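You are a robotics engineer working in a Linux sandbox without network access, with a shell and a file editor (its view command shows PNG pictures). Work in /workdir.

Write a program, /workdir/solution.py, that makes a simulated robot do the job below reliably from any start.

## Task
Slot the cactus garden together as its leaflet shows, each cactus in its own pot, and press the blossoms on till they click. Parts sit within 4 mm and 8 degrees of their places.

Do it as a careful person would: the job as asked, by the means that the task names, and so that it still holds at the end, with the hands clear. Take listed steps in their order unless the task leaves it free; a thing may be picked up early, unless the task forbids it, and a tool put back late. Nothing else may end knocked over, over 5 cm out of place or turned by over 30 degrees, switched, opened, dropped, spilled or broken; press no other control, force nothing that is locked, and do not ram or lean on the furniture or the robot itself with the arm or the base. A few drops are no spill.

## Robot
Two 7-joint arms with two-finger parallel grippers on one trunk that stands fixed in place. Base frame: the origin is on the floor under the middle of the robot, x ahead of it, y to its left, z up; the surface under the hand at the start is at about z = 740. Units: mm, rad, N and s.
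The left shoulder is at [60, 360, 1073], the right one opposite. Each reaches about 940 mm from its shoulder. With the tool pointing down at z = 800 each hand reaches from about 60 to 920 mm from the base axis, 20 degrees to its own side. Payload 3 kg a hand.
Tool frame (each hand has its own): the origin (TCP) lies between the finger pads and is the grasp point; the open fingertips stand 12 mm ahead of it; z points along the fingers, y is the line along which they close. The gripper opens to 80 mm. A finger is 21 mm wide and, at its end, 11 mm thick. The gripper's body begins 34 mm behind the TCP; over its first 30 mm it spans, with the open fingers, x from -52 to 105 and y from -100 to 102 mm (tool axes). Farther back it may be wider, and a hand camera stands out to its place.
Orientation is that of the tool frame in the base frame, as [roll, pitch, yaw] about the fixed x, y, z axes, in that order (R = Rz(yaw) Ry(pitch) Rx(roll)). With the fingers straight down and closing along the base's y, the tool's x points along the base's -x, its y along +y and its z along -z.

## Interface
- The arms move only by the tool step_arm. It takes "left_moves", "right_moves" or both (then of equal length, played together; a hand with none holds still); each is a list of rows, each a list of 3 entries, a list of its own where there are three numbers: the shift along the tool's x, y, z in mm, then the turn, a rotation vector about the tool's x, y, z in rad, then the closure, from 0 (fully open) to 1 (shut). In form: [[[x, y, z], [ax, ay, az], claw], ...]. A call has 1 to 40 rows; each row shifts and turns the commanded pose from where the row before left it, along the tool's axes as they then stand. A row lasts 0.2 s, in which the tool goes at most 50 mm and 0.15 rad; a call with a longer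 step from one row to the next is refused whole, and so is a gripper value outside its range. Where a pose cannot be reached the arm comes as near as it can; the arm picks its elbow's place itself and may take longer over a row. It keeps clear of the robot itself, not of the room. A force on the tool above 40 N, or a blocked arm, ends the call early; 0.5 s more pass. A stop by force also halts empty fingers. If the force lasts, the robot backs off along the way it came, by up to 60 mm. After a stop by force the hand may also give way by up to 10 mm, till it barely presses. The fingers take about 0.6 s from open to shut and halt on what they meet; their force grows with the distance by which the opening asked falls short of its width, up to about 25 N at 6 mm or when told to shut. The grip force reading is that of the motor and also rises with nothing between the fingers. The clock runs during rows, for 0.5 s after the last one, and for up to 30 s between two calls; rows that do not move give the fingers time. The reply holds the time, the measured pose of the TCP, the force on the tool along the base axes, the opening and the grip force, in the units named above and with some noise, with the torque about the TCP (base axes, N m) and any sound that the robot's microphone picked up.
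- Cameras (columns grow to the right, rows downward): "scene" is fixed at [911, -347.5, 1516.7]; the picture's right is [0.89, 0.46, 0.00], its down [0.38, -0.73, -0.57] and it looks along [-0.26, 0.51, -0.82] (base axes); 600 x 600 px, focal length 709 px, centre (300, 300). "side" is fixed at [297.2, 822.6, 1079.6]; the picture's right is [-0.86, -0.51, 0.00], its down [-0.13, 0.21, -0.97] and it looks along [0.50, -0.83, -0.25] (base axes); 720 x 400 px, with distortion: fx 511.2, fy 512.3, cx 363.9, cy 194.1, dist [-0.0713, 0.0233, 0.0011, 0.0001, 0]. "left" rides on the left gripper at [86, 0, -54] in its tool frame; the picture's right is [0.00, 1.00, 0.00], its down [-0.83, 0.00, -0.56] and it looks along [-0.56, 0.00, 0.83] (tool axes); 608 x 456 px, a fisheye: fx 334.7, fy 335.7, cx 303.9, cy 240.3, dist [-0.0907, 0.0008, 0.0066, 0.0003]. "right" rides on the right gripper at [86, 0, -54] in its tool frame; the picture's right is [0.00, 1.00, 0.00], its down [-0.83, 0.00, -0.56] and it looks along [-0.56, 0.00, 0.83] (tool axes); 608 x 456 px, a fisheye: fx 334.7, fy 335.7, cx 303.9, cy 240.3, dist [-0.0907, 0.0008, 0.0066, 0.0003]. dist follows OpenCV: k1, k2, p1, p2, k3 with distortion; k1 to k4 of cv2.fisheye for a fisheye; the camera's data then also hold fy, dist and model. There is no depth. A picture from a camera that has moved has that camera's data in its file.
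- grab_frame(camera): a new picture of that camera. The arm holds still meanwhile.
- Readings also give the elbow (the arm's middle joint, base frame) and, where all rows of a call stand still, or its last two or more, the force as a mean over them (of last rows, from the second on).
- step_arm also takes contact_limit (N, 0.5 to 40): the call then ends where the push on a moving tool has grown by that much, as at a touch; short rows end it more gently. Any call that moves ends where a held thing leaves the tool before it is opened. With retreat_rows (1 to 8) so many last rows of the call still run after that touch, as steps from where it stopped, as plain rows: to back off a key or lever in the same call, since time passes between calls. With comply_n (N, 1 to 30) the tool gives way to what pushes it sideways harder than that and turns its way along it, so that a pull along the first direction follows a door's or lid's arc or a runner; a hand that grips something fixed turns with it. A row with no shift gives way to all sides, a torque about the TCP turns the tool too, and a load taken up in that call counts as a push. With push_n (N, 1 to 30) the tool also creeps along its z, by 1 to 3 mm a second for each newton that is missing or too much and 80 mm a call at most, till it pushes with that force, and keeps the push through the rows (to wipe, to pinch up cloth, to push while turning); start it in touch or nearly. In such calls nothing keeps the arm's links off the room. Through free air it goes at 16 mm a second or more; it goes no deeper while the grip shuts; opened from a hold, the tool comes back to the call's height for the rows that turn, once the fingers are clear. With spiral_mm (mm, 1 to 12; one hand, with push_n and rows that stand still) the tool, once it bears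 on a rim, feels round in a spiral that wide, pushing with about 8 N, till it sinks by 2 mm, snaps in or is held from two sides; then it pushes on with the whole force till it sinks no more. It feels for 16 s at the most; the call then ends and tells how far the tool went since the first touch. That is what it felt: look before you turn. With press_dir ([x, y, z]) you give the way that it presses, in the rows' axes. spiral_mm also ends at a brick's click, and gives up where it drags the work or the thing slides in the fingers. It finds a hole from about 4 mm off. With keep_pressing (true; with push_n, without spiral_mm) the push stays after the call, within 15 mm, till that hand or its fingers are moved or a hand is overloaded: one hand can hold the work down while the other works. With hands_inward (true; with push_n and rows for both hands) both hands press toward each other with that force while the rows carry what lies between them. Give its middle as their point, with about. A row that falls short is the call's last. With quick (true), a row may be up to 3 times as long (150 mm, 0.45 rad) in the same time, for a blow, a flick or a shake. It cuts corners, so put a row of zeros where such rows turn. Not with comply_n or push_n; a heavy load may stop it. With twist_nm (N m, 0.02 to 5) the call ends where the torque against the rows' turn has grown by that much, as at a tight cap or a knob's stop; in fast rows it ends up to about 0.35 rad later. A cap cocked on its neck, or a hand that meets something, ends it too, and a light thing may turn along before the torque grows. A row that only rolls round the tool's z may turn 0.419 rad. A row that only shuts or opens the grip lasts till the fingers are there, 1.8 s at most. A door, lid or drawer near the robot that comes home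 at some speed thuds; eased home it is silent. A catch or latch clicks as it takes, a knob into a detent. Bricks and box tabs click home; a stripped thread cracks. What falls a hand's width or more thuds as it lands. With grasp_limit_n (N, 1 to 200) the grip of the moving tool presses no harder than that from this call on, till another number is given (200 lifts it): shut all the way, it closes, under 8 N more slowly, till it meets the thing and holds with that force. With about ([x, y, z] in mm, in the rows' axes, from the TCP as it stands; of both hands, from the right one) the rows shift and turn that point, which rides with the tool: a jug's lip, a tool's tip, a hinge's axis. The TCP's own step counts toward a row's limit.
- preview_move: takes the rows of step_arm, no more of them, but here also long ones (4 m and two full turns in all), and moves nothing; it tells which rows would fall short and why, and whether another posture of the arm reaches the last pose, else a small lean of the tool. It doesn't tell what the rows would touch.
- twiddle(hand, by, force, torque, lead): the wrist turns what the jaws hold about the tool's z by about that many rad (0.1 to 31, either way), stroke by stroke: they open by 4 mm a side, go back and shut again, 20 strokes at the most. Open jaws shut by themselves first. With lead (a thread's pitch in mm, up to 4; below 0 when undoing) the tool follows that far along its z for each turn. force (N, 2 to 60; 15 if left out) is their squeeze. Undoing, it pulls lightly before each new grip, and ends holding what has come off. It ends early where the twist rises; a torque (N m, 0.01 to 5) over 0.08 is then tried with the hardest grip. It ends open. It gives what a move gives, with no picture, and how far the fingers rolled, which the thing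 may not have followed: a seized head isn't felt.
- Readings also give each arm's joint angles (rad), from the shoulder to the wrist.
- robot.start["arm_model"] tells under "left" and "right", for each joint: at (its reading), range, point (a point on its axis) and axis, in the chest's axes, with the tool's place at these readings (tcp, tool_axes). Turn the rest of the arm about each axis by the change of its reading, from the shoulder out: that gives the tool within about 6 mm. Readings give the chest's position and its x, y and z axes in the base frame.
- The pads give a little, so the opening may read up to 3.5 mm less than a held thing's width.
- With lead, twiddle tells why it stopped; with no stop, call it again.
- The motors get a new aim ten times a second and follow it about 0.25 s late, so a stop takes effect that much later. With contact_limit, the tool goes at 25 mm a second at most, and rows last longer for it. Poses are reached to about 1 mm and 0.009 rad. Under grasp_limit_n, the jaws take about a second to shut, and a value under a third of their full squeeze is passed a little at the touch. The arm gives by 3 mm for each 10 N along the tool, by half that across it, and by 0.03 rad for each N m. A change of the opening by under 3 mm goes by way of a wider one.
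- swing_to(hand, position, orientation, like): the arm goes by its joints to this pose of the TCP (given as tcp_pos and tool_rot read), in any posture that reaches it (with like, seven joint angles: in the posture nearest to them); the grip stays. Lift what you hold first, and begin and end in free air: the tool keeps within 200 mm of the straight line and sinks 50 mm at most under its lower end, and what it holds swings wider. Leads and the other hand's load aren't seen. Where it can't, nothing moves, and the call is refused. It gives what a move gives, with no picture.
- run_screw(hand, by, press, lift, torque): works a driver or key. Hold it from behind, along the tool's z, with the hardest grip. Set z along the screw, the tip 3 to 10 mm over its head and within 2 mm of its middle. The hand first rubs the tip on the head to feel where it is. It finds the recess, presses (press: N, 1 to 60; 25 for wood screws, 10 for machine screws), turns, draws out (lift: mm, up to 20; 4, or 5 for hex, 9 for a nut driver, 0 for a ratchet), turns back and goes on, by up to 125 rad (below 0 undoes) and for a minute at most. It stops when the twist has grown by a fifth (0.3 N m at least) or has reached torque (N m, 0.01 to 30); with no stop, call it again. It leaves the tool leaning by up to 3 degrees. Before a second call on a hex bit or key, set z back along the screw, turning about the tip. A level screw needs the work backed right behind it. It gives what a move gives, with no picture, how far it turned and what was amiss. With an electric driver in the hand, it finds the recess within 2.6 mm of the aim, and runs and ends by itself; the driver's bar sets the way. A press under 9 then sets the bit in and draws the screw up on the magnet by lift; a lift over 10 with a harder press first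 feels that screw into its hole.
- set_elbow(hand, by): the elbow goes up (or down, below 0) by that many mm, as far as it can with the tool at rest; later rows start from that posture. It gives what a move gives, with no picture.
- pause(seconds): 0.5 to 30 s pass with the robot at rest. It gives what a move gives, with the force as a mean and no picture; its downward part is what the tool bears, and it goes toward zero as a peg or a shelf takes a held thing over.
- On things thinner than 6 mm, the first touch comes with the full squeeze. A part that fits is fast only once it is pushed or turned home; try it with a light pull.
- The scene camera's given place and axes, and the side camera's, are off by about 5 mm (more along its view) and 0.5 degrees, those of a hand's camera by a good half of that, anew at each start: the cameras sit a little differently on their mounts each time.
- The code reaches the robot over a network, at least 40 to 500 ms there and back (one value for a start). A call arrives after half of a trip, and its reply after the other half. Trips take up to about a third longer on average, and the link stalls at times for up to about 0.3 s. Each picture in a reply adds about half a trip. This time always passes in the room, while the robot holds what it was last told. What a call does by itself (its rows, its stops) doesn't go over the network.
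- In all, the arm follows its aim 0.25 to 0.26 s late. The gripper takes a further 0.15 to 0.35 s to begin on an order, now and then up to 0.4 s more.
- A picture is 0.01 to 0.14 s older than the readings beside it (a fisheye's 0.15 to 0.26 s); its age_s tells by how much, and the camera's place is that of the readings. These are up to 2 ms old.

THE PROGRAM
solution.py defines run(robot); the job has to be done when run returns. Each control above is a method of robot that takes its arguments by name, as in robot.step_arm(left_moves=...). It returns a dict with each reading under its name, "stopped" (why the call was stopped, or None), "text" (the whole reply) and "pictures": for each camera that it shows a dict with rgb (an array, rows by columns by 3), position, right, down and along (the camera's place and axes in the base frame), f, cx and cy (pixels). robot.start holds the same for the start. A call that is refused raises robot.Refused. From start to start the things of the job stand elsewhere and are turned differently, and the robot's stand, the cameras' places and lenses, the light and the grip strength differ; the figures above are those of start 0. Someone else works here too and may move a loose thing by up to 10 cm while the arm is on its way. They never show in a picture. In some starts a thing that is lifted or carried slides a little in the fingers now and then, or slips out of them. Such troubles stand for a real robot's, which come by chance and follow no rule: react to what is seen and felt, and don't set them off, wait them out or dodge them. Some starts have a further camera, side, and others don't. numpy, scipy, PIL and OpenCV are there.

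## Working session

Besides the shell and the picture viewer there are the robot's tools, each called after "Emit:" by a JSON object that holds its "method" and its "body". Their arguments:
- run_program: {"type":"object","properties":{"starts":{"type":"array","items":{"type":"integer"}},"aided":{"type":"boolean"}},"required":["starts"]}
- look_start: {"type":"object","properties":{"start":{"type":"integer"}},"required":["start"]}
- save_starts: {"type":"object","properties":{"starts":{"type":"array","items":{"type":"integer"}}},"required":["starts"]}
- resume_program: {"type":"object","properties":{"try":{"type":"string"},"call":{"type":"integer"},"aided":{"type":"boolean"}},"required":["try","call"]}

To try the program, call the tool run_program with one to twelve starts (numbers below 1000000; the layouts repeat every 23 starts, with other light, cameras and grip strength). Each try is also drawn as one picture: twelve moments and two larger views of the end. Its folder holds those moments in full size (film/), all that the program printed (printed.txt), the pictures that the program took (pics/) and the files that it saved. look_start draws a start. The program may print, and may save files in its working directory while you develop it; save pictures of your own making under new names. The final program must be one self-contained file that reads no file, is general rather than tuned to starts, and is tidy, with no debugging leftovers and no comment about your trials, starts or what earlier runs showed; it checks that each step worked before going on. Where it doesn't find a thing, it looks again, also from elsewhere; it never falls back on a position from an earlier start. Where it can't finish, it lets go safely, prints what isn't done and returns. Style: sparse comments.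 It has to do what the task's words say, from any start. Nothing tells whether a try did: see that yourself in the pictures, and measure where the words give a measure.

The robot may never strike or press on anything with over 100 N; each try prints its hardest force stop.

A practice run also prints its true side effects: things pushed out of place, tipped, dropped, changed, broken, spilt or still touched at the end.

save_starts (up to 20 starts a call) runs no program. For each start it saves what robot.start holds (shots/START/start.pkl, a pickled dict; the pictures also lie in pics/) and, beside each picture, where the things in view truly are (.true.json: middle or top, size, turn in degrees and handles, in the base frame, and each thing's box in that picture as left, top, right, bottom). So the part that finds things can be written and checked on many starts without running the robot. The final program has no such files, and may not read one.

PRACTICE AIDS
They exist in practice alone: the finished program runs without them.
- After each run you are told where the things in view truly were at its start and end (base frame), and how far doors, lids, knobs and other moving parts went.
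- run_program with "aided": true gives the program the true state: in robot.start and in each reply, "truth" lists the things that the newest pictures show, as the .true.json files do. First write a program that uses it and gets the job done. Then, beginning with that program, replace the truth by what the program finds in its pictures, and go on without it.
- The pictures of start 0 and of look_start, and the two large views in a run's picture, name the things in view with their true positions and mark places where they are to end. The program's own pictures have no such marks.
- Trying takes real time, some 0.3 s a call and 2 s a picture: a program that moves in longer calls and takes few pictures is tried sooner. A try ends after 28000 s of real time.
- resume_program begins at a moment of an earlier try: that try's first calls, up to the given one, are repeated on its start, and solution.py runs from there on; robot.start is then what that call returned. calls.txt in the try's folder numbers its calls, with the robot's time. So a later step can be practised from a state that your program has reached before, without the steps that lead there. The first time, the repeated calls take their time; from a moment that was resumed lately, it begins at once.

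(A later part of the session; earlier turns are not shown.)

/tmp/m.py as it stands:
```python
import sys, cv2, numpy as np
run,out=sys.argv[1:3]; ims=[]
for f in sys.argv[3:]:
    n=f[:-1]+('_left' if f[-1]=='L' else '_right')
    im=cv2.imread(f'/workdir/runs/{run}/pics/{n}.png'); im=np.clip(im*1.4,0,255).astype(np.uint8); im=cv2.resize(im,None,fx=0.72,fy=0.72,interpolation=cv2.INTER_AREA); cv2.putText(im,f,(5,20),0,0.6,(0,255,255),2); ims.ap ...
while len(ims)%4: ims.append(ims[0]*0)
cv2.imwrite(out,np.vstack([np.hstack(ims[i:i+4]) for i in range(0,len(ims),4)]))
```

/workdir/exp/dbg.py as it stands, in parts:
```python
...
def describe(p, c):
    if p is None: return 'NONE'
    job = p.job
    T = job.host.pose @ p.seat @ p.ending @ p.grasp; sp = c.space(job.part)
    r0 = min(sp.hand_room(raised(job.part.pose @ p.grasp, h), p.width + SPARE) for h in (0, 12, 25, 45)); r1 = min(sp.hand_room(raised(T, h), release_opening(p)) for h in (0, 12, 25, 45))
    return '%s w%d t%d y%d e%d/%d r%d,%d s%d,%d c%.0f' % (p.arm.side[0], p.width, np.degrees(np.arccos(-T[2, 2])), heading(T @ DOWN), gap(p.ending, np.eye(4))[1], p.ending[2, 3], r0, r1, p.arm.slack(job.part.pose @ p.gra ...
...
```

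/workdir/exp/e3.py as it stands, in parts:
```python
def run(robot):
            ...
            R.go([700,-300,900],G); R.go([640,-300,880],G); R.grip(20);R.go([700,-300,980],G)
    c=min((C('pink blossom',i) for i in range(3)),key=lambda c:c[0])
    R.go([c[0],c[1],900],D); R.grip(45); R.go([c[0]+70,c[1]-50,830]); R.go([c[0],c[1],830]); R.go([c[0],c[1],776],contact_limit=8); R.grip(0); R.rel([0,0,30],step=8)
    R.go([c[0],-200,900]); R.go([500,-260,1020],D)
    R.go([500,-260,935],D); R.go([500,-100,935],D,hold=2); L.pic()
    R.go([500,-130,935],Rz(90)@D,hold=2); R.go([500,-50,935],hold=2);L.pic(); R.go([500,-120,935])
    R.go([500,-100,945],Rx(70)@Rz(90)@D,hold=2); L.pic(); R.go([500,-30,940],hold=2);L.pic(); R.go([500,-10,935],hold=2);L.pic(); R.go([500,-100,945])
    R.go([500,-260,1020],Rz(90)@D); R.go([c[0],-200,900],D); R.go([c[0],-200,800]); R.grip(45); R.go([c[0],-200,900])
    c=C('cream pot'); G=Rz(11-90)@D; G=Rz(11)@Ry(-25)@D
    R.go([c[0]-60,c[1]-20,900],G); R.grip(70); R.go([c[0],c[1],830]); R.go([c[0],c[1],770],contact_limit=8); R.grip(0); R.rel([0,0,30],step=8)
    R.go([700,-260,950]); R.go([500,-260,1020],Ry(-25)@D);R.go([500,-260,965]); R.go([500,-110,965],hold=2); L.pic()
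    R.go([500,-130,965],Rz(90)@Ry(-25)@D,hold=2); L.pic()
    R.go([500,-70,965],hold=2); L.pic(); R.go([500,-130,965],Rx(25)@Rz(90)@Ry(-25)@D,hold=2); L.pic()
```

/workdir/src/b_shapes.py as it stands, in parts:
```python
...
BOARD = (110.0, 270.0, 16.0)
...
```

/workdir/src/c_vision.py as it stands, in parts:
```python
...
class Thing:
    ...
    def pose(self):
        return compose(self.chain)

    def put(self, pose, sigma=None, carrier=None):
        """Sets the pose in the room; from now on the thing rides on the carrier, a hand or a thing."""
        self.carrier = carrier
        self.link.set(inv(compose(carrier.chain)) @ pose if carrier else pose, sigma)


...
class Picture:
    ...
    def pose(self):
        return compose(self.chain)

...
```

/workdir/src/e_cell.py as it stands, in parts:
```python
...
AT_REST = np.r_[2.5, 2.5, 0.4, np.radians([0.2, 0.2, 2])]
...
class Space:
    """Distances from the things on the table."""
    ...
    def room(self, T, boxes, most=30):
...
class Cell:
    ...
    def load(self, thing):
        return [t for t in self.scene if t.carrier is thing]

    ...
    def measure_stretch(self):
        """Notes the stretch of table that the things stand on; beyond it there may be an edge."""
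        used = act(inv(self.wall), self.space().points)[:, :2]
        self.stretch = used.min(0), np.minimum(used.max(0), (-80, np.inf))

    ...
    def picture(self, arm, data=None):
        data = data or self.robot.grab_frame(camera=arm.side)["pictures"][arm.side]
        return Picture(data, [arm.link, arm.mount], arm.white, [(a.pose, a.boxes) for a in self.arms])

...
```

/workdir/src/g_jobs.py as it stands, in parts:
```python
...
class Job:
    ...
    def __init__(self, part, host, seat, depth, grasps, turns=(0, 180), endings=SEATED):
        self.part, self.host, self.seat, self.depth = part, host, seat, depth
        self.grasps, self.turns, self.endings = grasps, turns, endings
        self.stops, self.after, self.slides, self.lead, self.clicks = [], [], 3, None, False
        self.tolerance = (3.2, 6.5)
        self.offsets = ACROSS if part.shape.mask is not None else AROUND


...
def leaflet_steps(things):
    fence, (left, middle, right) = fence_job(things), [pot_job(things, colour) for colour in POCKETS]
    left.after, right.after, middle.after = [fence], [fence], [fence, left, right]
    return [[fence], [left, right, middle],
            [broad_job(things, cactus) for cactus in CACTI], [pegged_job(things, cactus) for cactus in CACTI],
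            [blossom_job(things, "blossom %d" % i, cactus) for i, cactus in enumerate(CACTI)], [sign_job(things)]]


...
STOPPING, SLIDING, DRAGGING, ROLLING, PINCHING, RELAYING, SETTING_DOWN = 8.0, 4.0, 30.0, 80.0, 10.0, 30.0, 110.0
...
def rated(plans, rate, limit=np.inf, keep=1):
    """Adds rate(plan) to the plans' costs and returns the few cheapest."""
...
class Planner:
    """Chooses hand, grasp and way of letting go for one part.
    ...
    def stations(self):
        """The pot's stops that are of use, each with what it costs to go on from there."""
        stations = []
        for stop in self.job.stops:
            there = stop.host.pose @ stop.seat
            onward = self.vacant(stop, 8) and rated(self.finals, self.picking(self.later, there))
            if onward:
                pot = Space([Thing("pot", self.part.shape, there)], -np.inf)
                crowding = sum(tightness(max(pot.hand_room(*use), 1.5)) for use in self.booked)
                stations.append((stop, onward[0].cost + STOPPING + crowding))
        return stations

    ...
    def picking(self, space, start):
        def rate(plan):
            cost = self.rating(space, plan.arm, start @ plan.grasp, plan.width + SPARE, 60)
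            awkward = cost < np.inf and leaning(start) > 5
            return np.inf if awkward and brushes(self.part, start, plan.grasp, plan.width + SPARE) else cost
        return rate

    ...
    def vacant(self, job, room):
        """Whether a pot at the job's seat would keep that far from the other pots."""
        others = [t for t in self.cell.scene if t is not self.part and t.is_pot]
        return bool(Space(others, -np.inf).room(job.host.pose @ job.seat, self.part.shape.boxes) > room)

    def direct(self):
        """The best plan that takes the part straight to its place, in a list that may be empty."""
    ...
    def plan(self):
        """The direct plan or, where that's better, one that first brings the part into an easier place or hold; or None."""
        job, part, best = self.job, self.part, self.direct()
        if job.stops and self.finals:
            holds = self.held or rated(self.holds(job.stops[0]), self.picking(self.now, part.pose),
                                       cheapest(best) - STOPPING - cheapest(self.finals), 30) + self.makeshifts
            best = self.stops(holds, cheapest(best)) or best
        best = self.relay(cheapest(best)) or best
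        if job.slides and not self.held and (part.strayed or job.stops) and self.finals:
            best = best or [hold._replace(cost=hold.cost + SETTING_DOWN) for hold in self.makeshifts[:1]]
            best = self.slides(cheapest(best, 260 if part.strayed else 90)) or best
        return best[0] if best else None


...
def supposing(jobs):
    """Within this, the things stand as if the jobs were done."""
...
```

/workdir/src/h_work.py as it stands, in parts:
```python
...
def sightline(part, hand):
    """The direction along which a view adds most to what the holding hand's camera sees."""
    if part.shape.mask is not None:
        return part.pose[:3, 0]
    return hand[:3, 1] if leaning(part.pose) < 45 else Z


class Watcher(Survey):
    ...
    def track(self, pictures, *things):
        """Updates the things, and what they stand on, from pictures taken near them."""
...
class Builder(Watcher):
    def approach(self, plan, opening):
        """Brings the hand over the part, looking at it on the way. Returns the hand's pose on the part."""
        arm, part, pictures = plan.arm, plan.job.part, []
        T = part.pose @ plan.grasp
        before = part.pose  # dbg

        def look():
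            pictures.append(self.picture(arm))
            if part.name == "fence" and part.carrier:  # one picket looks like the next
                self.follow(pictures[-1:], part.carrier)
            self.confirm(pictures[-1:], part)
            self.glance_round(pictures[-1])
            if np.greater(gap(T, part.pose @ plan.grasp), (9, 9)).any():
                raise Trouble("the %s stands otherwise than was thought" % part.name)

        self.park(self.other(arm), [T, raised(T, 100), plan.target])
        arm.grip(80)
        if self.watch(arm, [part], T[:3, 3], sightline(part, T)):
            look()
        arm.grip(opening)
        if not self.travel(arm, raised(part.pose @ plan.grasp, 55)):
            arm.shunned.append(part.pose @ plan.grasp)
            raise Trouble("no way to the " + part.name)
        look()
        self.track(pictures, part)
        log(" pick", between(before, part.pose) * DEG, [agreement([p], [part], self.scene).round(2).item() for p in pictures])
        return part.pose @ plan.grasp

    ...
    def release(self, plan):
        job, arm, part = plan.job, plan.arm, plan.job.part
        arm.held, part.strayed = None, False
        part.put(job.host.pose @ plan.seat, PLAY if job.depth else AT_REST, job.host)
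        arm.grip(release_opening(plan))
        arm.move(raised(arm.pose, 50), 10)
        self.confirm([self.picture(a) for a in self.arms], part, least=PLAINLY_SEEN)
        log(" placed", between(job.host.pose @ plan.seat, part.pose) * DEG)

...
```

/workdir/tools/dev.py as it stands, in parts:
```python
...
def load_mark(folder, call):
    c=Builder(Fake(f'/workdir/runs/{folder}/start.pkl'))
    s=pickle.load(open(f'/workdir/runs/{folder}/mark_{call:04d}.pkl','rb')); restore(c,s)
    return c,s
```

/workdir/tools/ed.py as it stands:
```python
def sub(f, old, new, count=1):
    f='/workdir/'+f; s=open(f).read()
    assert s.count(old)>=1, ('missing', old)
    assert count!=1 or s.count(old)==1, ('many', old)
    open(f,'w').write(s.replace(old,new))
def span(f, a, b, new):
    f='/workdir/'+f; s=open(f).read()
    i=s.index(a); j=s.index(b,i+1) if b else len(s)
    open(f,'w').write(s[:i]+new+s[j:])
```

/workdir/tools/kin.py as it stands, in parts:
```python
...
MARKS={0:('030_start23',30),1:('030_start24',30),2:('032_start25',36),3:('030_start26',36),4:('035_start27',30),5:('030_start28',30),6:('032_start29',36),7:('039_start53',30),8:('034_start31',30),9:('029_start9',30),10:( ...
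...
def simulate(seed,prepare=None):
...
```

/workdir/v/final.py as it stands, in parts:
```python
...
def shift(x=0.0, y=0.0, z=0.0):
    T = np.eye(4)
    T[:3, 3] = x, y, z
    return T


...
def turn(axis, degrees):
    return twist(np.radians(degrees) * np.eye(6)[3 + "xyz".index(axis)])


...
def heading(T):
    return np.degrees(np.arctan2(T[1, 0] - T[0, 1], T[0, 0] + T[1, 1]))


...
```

View /workdir/runs/046_start163/film.png

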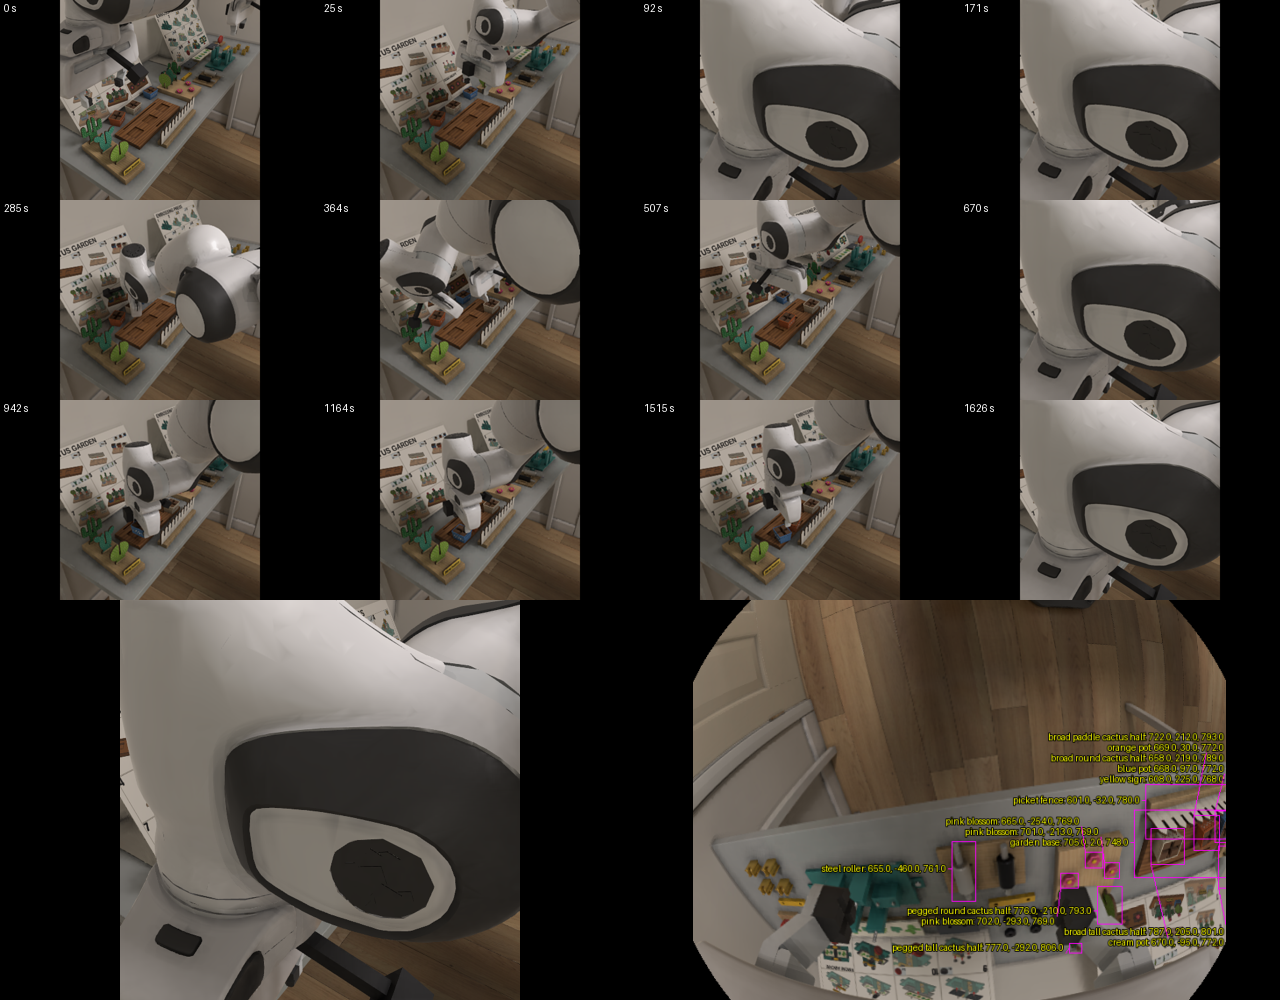

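```bash
cd /workdir; python3 /tmp/m.py 046_start163 v/a.png 358L 361L 368L 373R 377R 384L 389L 392L 400L 404R 408R 415L 420L 424L 431L 435R; cat tools/kin.py; grep -n "def describe" -A14 exp/dbg.py
```

```text
# kin.py seed...: the planner alone, with ideal handling, on jittered layouts
exec(open('/workdir/tools/dev.py').read())
import os; os.chdir('/tmp')
MARKS={0:('030_start23',30),1:('030_start24',30),2:('032_start25',36),3:('030_start26',36),4:('035_start27',30),5:('030_start28',30),6:('032_start29',36),7:('039_start53',30),8:('034_start31',30),9:('029_start9',30),10:('039_start56',32),11:('032_start34',30),12:('039_start58',30),13:('038_start105',30),14:('030_start37',30),15:('039_start61',30),16:('036_start39',30),17:('036_start40',30),18:('036_start41',30),19:('036_start42',30),20:('036_start43',30),21:('030_start44',30),22:('036_start45',30)}
LINES=[]
def log(*a): LINES.append(' '.join(map(str,a)))
def mark(*a): pass
def compare(*a): pass
def keep(*a): pass
class Kin(Builder):
    def keep_in_touch(s): pass
    def examine(s,job): pass
    def recover(s): pass
    def inspect(s,jobs): return True
    def slide(s,plan):
        part=plan.job.part; d=(plan.target-part.pose@plan.grasp)[:3,3]*(1,1,0)
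        for k in (1,1,1,0.5,0.5,0):
            T=shift(*d+k*s.rng.normal(size=3)*(3,3,0))@part.pose@turn('z',k*s.rng.normal())
            if Space([t for t in s.scene if t is not part],-np.inf).room(T,part.shape.boxes)>0.5: break
        part.put(T); s.acts.append('slide '+part.name[0])
    def pick(s,plan):
        arm,part=plan.arm,plan.job.part
        arm.arrive(raised(part.pose@plan.grasp,50)); arm.reply=dict(arm.reply,**{arm.side+'_gripper_width':plan.width-1})
        part.origin=part.pose; arm.hold(part,raised(part.pose,50)@twist(s.rng.normal(size=6)*(0.5,0.5,0.5,0.003,0.003,0.003)))
    def hand_over(s,plan):
        part=plan.job.part; part.carrier.held=None; P=part.pose; part.put(P)
        plan.arm.arrive(P@plan.grasp); plan.arm.reply=dict(plan.arm.reply,**{plan.arm.side+'_gripper_width':plan.width-1}); plan.arm.hold(part,P); s.acts.append('relay '+part.name[0])
    def set_down(s,arm):
        part,arm.held=arm.held,None; part.put(part.origin); s.acts.append('setdown '+part.name); raise Trouble('set down')
    def place(s,plan):
        job=plan.job; plan.arm.held=None
        job.part.put(job.host.pose@plan.seat,PLAY,job.host)
        if job.depth==0: s.acts.append('stop '+job.part.name[0])
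        elif job.host.name=='fence block': s.acts.append('ASIDE '+job.part.name)
        elif job.part.is_pot or job.part.name=='fence': s.acts.append('%s in(%.0f)'%(job.part.name[0],plan.cost))
        job.part.clicked=True
def jitter(c,rng):
    def shake(t,sx,sy,sa,least,far=None):
        others=Space([o for o in c.scene if t not in ancestors(o)],-np.inf); use=lambda p: c.inset(p)>25
        for _ in range(200):
            d=rng.normal(size=2)*(sx,sy) if not far else turn('z',rng.uniform(0,360))[:2,0]*rng.uniform(30,far)
            T=shift(*d)@t.pose@turn('z',rng.normal()*sa)
            if others.room(raised(T,1),t.shape.boxes)>least and use(T[:3,3]): t.link.set(T); return
    for n in ('broad rack','pegged rack'): shake(c.things[n],0.7,0.7,0.3,1)
    pots=[t for t in c.scene if t.is_pot]
    for t in pots: shake(t,1.5,1.5,1,3)
    c.measure_stretch()
def simulate(seed,prepare=None):
    del LINES[:]; t0=time.process_time()
    c,_=load_mark(*MARKS[seed%23]); c.__class__=Kin; c.rng=np.random.default_rng(seed); c.acts=[]; c.robot.truth=None
    if seed%23==17:
        for n in ('other leaflet','other kit'): c.things[n].put(shift(y=-50)@c.things[n].pose)
    (prepare or jitter)(c,c.rng)
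    steps=leaflet_steps(c.things)
    start={t.name[0]:np.r_[(inv(c.things['base'].pose)@t.pose)[:2,3],heading(t.pose)].round().astype(int).tolist() for t in c.scene if t.is_pot}
    c.inspect=lambda jobs: True
    _done=c.done; c.done=lambda j: _done(j) or any(j in js for js in steps[2:])
    try: c.build(steps)
    except Trouble as e: c.acts.append('LOST %s'%e)
    left=[j.part.name for js in steps[:2] for j in js if not c.seated(j)]
    print(seed,seed%23,'FAIL %s'%left if left else 'ok',round(time.process_time()-t0),start,', '.join(c.acts),flush=True)
    open('/tmp/kin_%d.log'%seed,'w').write('\n'.join(LINES))
if __name__=='__main__':
    for seed in map(int,sys.argv[1:]): simulate(seed)
112:def describe(p, c):
113-    if p is None: return 'NONE'
114-    job = p.job
115-    T = job.host.pose @ p.seat @ p.ending @ p.grasp; sp = c.space(job.part)
116-    r0 = min(sp.hand_room(raised(job.part.pose @ p.grasp, h), p.width + SPARE) for h in (0, 12, 25, 45)); r1 = min(sp.hand_room(raised(T, h), release_opening(p)) for h in (0, 12, 25, 45))
117-    return '%s w%d t%d y%d e%d/%d r%d,%d s%d,%d c%.0f' % (p.arm.side[0], p.width, np.degrees(np.arccos(-T[2, 2])), heading(T @ DOWN), gap(p.ending, np.eye(4))[1], p.ending[2, 3], r0, r1, p.arm.slack(job.part.pose @ p.grasp), p.arm.slack(T), p.cost) + (' SLIDE %s' % (inv(job.host.pose) @ job.part.pose - job.seat)[:2, 3].round().astype(int).__neg__() if not p.width else ' @%s/%d' % (job.seat[:2, 3].astype(int), heading(job.seat)) if job.depth == 0 else '')
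118-def sound(arm):
119-    return ' '.join(l for l in arm.reply['text'].split('\n') if not l.startswith(('left', 'right', 'chest', 't:', 'stopped', 'truth')))[:200]
120-def DEBUG_APART(arm, target):
121-    import gc
122-    cell = [o for o in gc.get_objects() if isinstance(o, Cell)][0]
123-    a, b, o = arm.angles, arm.joints.posture(target), cell.other(arm).spheres()
124-    return np.array([apart(arm.joints.spheres(a + f * (b - a)), o) for f in np.linspace(0, 1, 6)]).round(), np.degrees(b).round()
```

View /workdir/v/a.png

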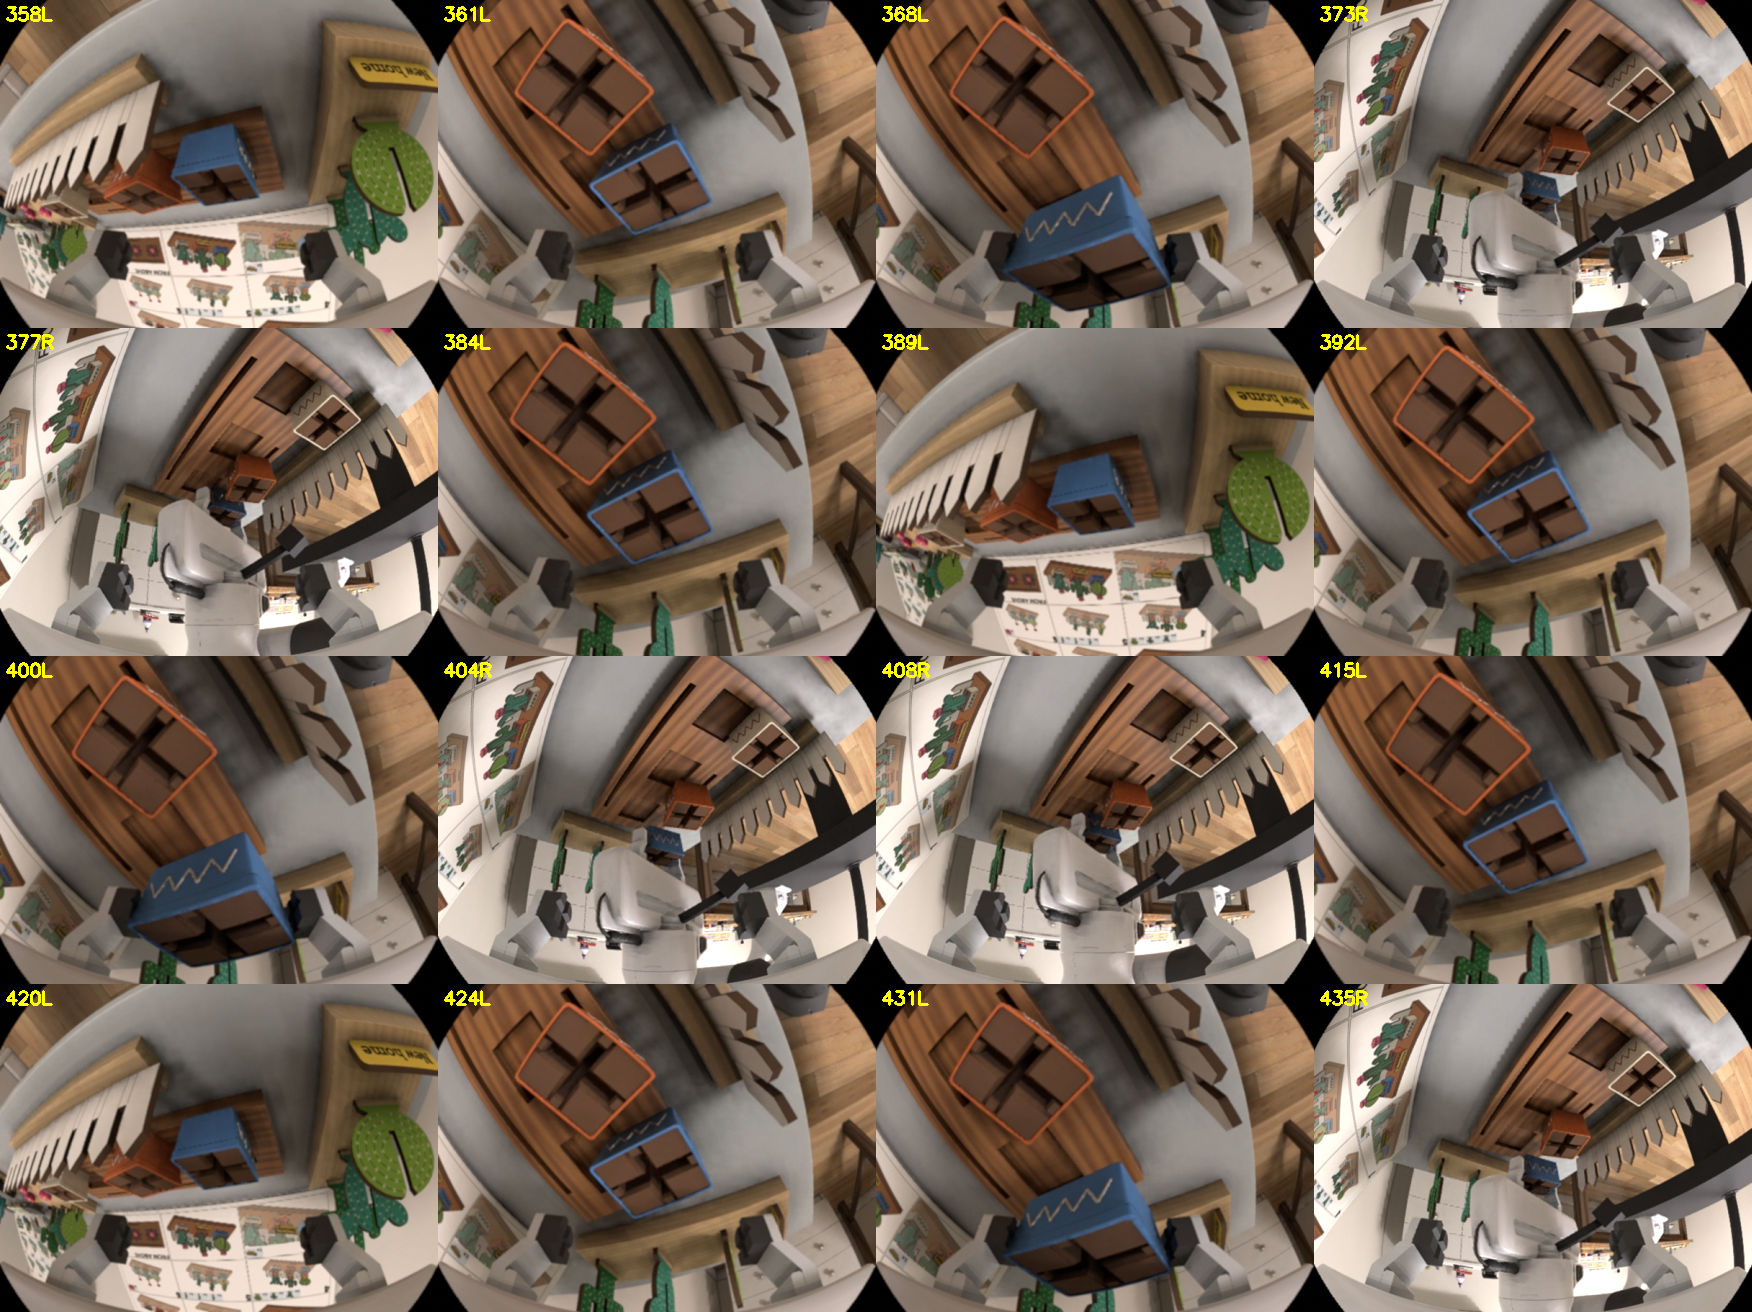

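```bash
cd /workdir; export OMP_NUM_THREADS=1 OPENBLAS_NUM_THREADS=1; cat > /tmp/t6.py <<'E'
src=open('/workdir/tools/kin.py').read().replace("if __name__=='__main__':","if 0:")
exec(src)
def prep(c,rng):
    c.measure_stretch()
    B=c.things['base']
    for n,(x,y,h) in {'blue pot':(-37,95,-89),'orange pot':(-36,28,16),'cream pot':(-35,-97,1)}.items():
        c.things[n].put(B.pose@shift(x,y,BOARD[2])@turn('z',h),AT_REST,B)
c,_=load_mark(*MARKS[2]); c.__class__=Kin; c.rng=np.random.default_rng(0); c.acts=[]; prep(c,None)
steps=leaflet_steps(c.things); blue=steps[1][0]
for dy,da in ((0,0),(1,-1),(0,1),(-1,0),(1,1)):
    B=c.things['base']; blue.part.put(B.pose@shift(-36,95+dy,BOARD[2])@turn('z',-90+da),AT_REST,B)
    p=Planner(c,blue,True)
    print(dy,da,'direct',[describe(x,c) for x in p.direct()],'plan',describe(p.plan(),c))
print([(s.seat[:2,3].tolist(),round(heading(s.seat)),round(k,1)) for s,k in p.stations])
E
(time python3 /tmp/t6.py) 2>&1 | tail -12 &
for s in 161 162; do ls runs/046_start$s/pics/*.png | xargs -n1 basename | sed 's/.png//; s/_left/L/; s/_right/R/' | head -90| tr '\n' ' '; echo; done; wait
```

```text
000L 000R 000_scene 000_side 004L 006L 009L 011L 014L 016L 019L 023R 025R 028R 030R 033R 035R 038R 041R 043R 046R 053L 057L 065L 072L 073R 076L 077R 085L 086R 094R 097R 103R 115L 120L 128L 136L 140L 153L 154R 158L 159R 168L 169R 176L 181L 188L 193L 194R 197L 198R 206L 207R 213R 217R 225R 230R 231L 235R 236L 243L 244R 251L 255L 262L 268L 269R 272L 273R 280L 281R 287L 290L 302L 303R 306L 307R 314L 315R 321L 324L 335L 336R 339L 340R 348L 349R 355L 358L 369L 
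000L 000R 000_scene 000_side 004L 006L 009L 011L 014L 016L 019L 023R 025R 028R 030R 033R 035R 038R 045R 051R 058R 064L 068L 076L 085L 086R 089L 090R 098L 099R 106L 109L 115L 125L 130L 139L 147L 151L 163L 164R 168L 169R 176L 177R 185R 188R 196R 202R 203L 207R 208L 215L 216R 222L 225L 232L 236L 237R 240L 241R 248L 249R 256L 259L 266L 273L 274R 277L 278R 286L 287R 294L 297L 309L 310R 313L 314R 321L 322R 327L 331L 342L 343R 346L 347R 355L 356R 362L 367L 378L 
0 0 direct ['l w53 t15 y179 e13/5 r4,4 s55,49 c24'] plan l w53 t15 y179 e13/5 r4,4 s55,49 c24
1 -1 direct ['l w53 t15 y179 e13/5 r4,4 s55,49 c24'] plan l w53 t15 y179 e13/5 r4,4 s55,49 c24
0 1 direct ['l w53 t15 y179 e13/5 r5,4 s55,49 c24'] plan l w53 t15 y179 e13/5 r5,4 s55,49 c24
-1 0 direct ['l w53 t15 y179 e13/5 r5,4 s55,49 c24'] plan l w53 t15 y179 e13/5 r5,4 s55,49 c24
1 1 direct ['l w53 t15 y179 e13/5 r4,4 s55,49 c24'] plan l w53 t15 y179 e13/5 r4,4 s55,49 c24
[([-36.0, 96.0], 90, np.float64(31.6))]

real	0m18.637s
user	0m16.518s
sys	0m0.274s
```

```bash
cd /workdir; export OMP_NUM_THREADS=1 OPENBLAS_NUM_THREADS=1; cat > /tmp/t6.py <<'E'
src=open('/workdir/tools/kin.py').read().replace("if __name__=='__main__':","if 0:")
exec(src)
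def prep(c,rng):
    c.measure_stretch()
    B=c.things['base']
    for n,(x,y,h) in {'blue pot':(-37,95,-89),'orange pot':(-35.5,OY,16),'cream pot':(-35,-97,1)}.items():
        c.things[n].put(B.pose@shift(x,y,BOARD[2])@turn('z',h),AT_REST,B)
for OY in (28,29,30):
    c,_=load_mark(*MARKS[2]); c.__class__=Kin; c.rng=np.random.default_rng(0); c.acts=[]; prep(c,None)
    steps=leaflet_steps(c.things); blue,cream,orange=steps[1]
    p=Planner(c,blue,True)
    print(OY,'room',Space([orange.part],-np.inf).room(blue.host.pose@blue.seat,blue.part.shape.boxes),p.ready,'plan',describe(p.plan(),c))
with supposing([blue,cream]):
    print([(int(s.seat[1,3]),round(heading(s.seat)),round(Space([blue.part,cream.part],-np.inf).room(s.host.pose@s.seat,orange.part.shape.boxes))) for s in orange.stops])
if len(sys.argv)>1:
    OY=30; simulate(2,prep)
E
(time python3 /tmp/t6.py) 2>&1 | tail -12 &
python3 - <<'E'
import glob,os
for s in (164,):
    print(' '.join(os.path.basename(f)[:-4].replace('_left','L').replace('_right','R') for f in sorted(glob.glob(f'/workdir/runs/046_start{s}/pics/*.png')))[-520:])
E
wait
```

```text
 240R 247L 248R 255L 259L 266L 273L 274R 277L 278R 285L 286R 292L 295L 306L 307R 311L 312R 319L 320R 325L 328L 340L 341R 344L 345R 352L 353R 361L 366L 376L 377R 381L 382R 389L 390R 397R 401R 411R 412L 415R 416L 423L 424R 430R 433R 443R 444L 447R 448L 456L 457R 462R 465R 476R 477L 480R 481L 489L 490R 496L 499L 506L 512L 513R 516L 517R 524L 525R 530R 533R 540R 545R 546L 556R 557L 560R 561L 568L 569R 575R 579R 586R 590R 591L 594R 595L 602L 603R 608L 612L 624L 625R 628L 629R 632L 633R 643L 644R 649L 652R 655L 657L 659L
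28 room 2.0807719230651855 True plan l w53 t15 y179 e13/5 r5,4 s55,49 c24
29 room 1.2962418794631958 False plan l w0 t15 y16 e0/0 r19,16 s53,58 c27 SLIDE [-35   0]
30 room 1.0000114440917969 False plan l w0 t15 y16 e0/0 r18,16 s53,58 c29 SLIDE [-35   0]
[(0, 0, 30), (0, 15, 30), (0, -15, 30), (0, 30, 28), (0, -30, 28), (0, 50, 28), (0, -50, 28), (0, 90, 30), (14, 0, 21), (14, 15, 16), (14, -15, 23), (14, 30, 15), (14, -30, 21), (14, 50, 23), (14, -50, 15), (14, 90, 25), (-14, 0, 21), (-14, 15, 23), (-14, -15, 16), (-14, 30, 21), (-14, -30, 15), (-14, 50, 15), (-14, -50, 23), (-14, 90, 25), (28, 0, 7), (28, 15, 3), (28, -15, 9), (28, 30, 6), (28, -30, 9), (28, 50, 12), (28, -50, 5), (28, 90, 11), (-28, 0, 7), (-28, 15, 9), (-28, -15, 3), (-28, 30, 9), (-28, -30, 6), (-28, 50, 5), (-28, -50, 12), (-28, 90, 11), (0, 0, 30)]

real	0m25.018s
user	0m23.657s
sys	0m0.223s
```

```bash
cd /workdir; export OMP_NUM_THREADS=1 OPENBLAS_NUM_THREADS=1; cat > /tmp/e3.py <<'E'
exec(open('/workdir/tools/ed.py').read())
sub('src/g_jobs.py','''        self.tolerance = (3.2, 6.5)
''','''        self.tolerance, self.uses = (3.2, 6.5), 0
''')
sub('src/g_jobs.py','''        stations = []
        for stop in self.job.stops:
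            there = stop.host.pose @ stop.seat
''','''        with supposing(self.job.after):
            stops, stations = [stop for stop in self.job.stops if stop.uses < 2 and self.vacant(stop, 5.5)], []
        for stop in stops:
            there = stop.host.pose @ stop.seat
''')
sub('src/g_jobs.py','''onward[0].cost + STOPPING + crowding))''','''onward[0].cost + STOPPING * (1 + stop.uses) + crowding))''')
sub('src/g_jobs.py','''        job, part, best = self.job, self.part, self.direct()
''','''        job, part, best = self.job, self.part, self.direct()
        if not (self.ready or self.held or part.strayed) and rated(self.finals, self.picking(self.later, part.pose)):
            return None  # it only has to wait for its pocket to be free
''')
sub('src/h_work.py','''        arm.held, part.strayed = None, False
''','''        arm.held, part.strayed, job.uses = None, False, job.uses + 1
''')
sub('src/h_work.py','''        def look():
            pictures.append(self.picture(arm))
            if part.name == "fence" and part.carrier:  # one picket looks like the next
''','''        def look(from_afar):
            pictures.append(self.picture(arm))
            if from_afar and part.name == "fence" and part.carrier:  # one picket looks like the next
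''')
sub('src/h_work.py','''sightline(part, T)):
            look()
''','''sightline(part, T)):
            look(from_afar=True)
''')
sub('src/h_work.py','''        look()
        self.track(pictures, part)''','''        look(from_afar=False)
        self.track(pictures, part)''')
sub('tools/kin.py','''        job=plan.job; plan.arm.held=None
''','''        job=plan.job; plan.arm.held=None; job.uses+=1
''')
E
python3 /tmp/e3.py; sed -i 's/^for OY in (28,29,30):/for OY in (30,):/' /tmp/t6.py; (python3 /tmp/t6.py 1 > /tmp/t6.txt 2>&1; python3 tools/kin.py 2 25 7 10 20 22 >/tmp/kinB.txt 2>&1) &
sleep 1; python3 /tmp/m.py 046_start164 v/a.png 496L 499L 506L 512L 516L 524L 530R 533R 540R 545R 556R 560R 561L 568L 569R 655L
```

```text
(no output)
```

View /workdir/v/a.png

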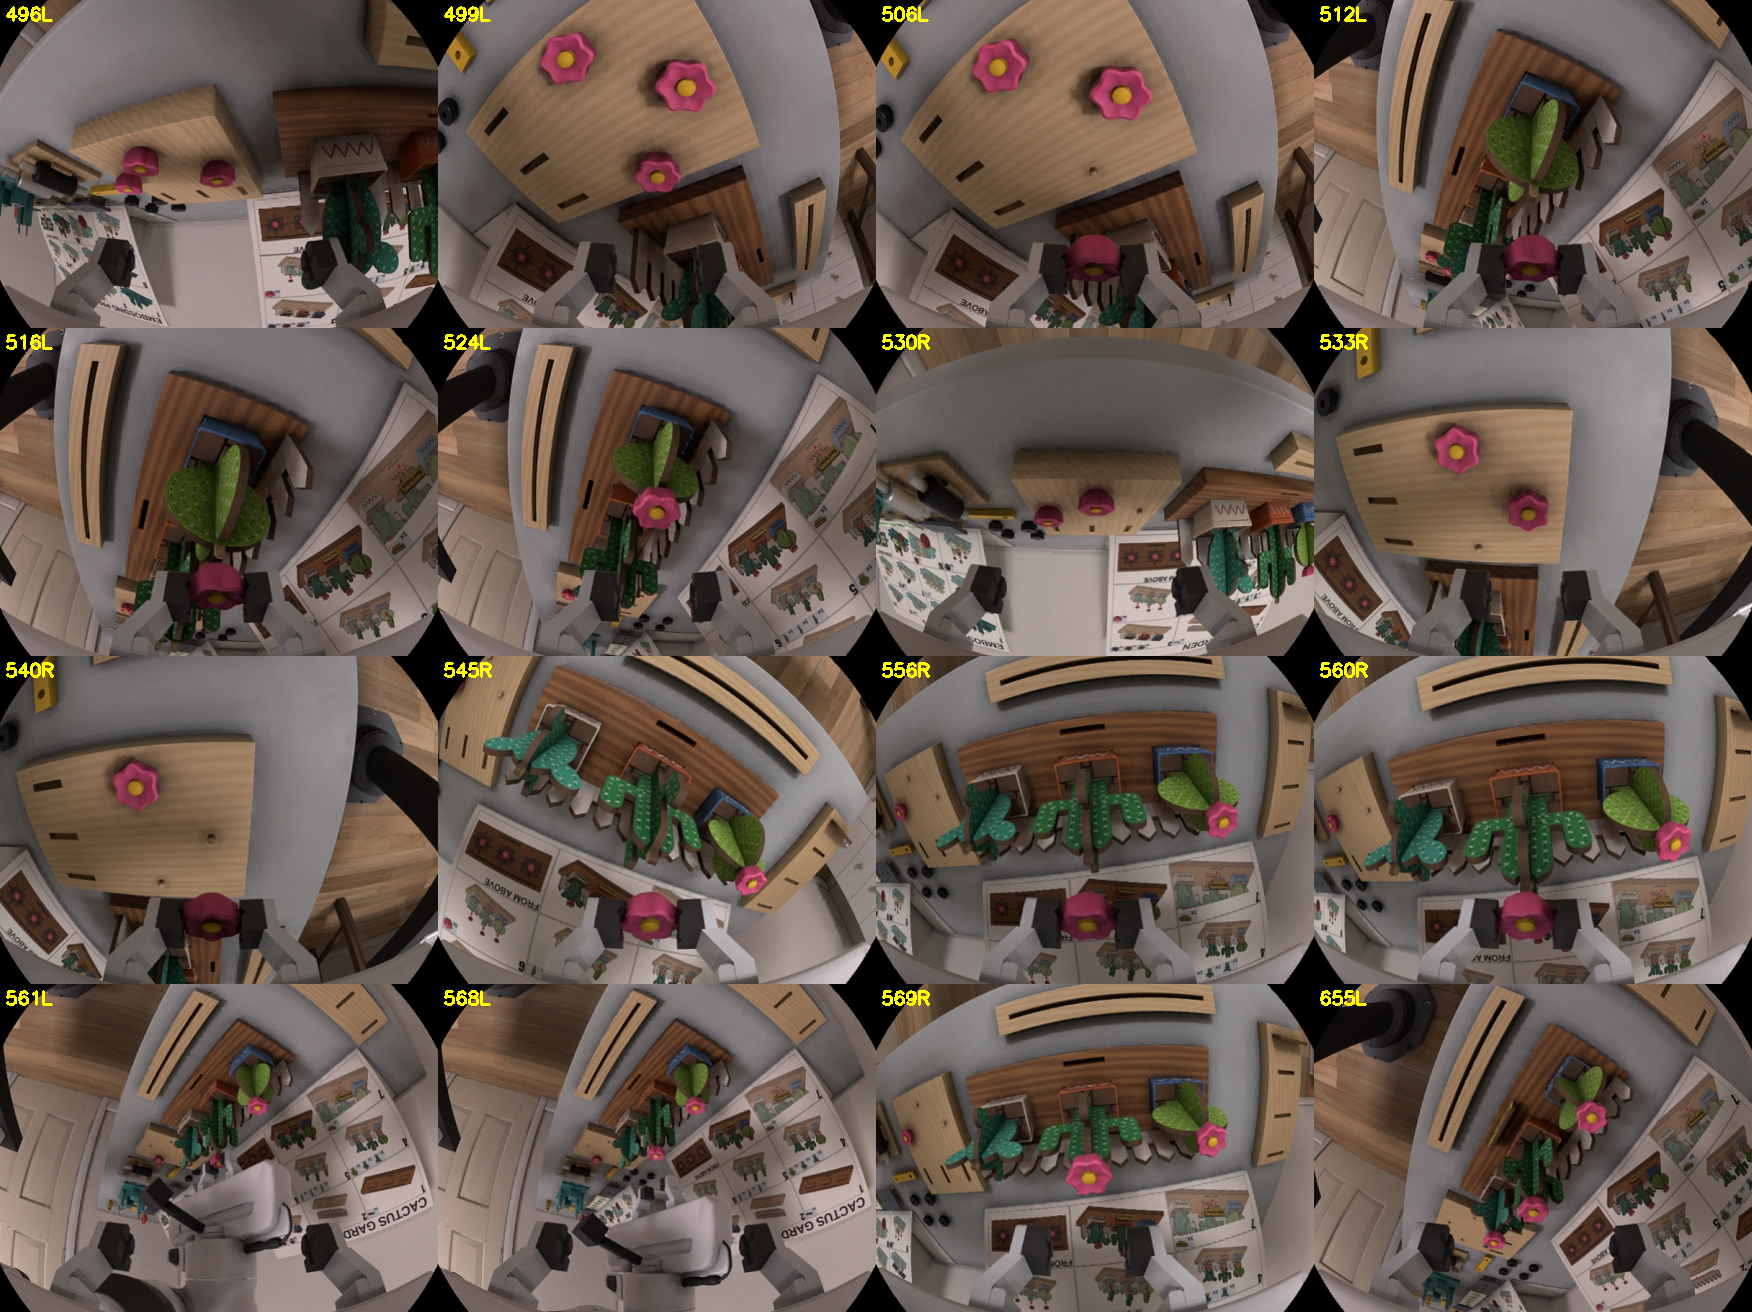

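```bash
cd /workdir; export OMP_NUM_THREADS=1 OPENBLAS_NUM_THREADS=1; cat > /tmp/t7.py <<'E'
import cv2,json,numpy as np
ims=[]
for n in ('506_left','512_left','516_left','540_right','545_right','556_right','560_right','586_right'):
    im=cv2.imread(f'/workdir/runs/046_start164/pics/{n}.png'); d=json.load(open(f'/workdir/runs/046_start164/pics/{n}.json'))
    print(n, round(np.degrees(np.arctan2(d['right'][1],d['right'][0])),1), np.round(d['position']))
    c=cv2.resize(np.clip(im[305:415,245:365]*1.7,0,255).astype(np.uint8),None,fx=3.5,fy=3.5,interpolation=cv2.INTER_CUBIC); cv2.putText(c,n,(5,20),0,0.6,(0,255,255),2); ims.append(c)
for n in ('499_left','524_left','533_right','569_right'):
    d=json.load(open(f'/workdir/runs/046_start164/pics/{n}.json')); print(n, round(np.degrees(np.arctan2(d['right'][1],d['right'][0])),1))
cv2.imwrite('/workdir/v/a.png',np.vstack([np.hstack(ims[:4]),np.hstack(ims[4:])]))
E
python3 /tmp/t7.py; cat /tmp/t6.txt; grep -n "def blossom_shape" -A32 src/b_shapes.py
```

```text
506_left 147.7 [ 636. -187.  868.]
512_left 22.4 [678. 245. 933.]
516_left 18.0 [684. 246. 919.]
540_right 177.4 [ 644. -232.  881.]
545_right 118.3 [634.  32. 971.]
556_right 79.6 [621.  89. 973.]
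560_right 79.6 [625.  88. 955.]
586_right 177.8 [ 681. -274.  881.]
499_left 147.7
524_left 17.8
533_right 178.1
569_right 80.0
179:def blossom_shape(close=False):
180-    """From afar the petals' outline shows best, from close by their upper rim."""
181-    s = Shape([[(-9, -9, 0), (9, 9, 14)], [(-11, -12.5, 6), (11, 12.5, 13)]],
182-              1.5, "pink", [np.eye(4), turn("y", 90), turn("x", 180)], 30)
183-    a = np.radians(np.arange(0, 360, 10))
184-    ring = np.c_[np.sin(-a), np.cos(a), 0 * a]
185-    petals = ring * (10.3 + 2.4 * np.abs(np.cos(3 * a)))[:, None]
186-    s.rim(ring * (10.4 + 1.25 * np.cos(6 * a))[:, None] + 14.5 * Z if close else petals + 13 * Z, Z, "pink", "pink")
187-    eye = ring[::2] * 4 + (13.7 if close else 14) * Z
188-    for p, q in zip(eye, np.roll(eye, -1, 0)):
189-        s.line(p, q, Z, Z, ("yellow", "pink"))
190-    tips = petals[np.cos(6 * a) > 0]
191-    tiers, below = [0.58 * tips, 0.92 * tips + 5 * Z, tips + 13 * Z], np.tile(-Z, (len(tips), 1))
192-    for low, high in zip(tiers, tiers[1:]):
193-        walls = unit(np.cross(np.roll(low, -1, 0) - low, high - low))
194-        for i in range(len(tips)):
195-            s.line(low[i], high[i], walls[i - 1], walls[i], ("pink", "pink"), True)
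196-            s.line(low[i], low[i - 1], below[i - 1], walls[i - 1], ("pink", "pink"), True)
197-            s.paint(0.45 * (low + high)[i:i + 1], walls[i], "pink", 0.05)
198-        below = walls
199-    s.paint(ring[::4] * 7.5 + 13 * Z, Z, "pink")
200-    s.paint(ring[::9] * 2 + 14 * Z, Z, "yellow", 0.3)
201-    s.paint(ring[::4] * 21 + 13 * Z, Z, "pink", -0.6)
202-    s.hull = s.edges[::2, :3]
203-    return s
204-
205-
206-def leaflet_shape():
207-    """The sheet lies in z = 0 and rises along x from its lower edge; its stand is a wedge."""
208-    s = Shape([[(0, -210, -4), (306, 210, 0)]], 6.0)
209-    sides = lattice(spaced(0, 300, 12), (-210, 210), spaced(-270, 0, 12))
210-    s.hull = np.vstack([s.hull, sides[(sides[:, 2] > -1.75 * sides[:, 0]) & (sides[:, 2] > 0.58 * sides[:, 0] - 240)]])
211-    return s
```

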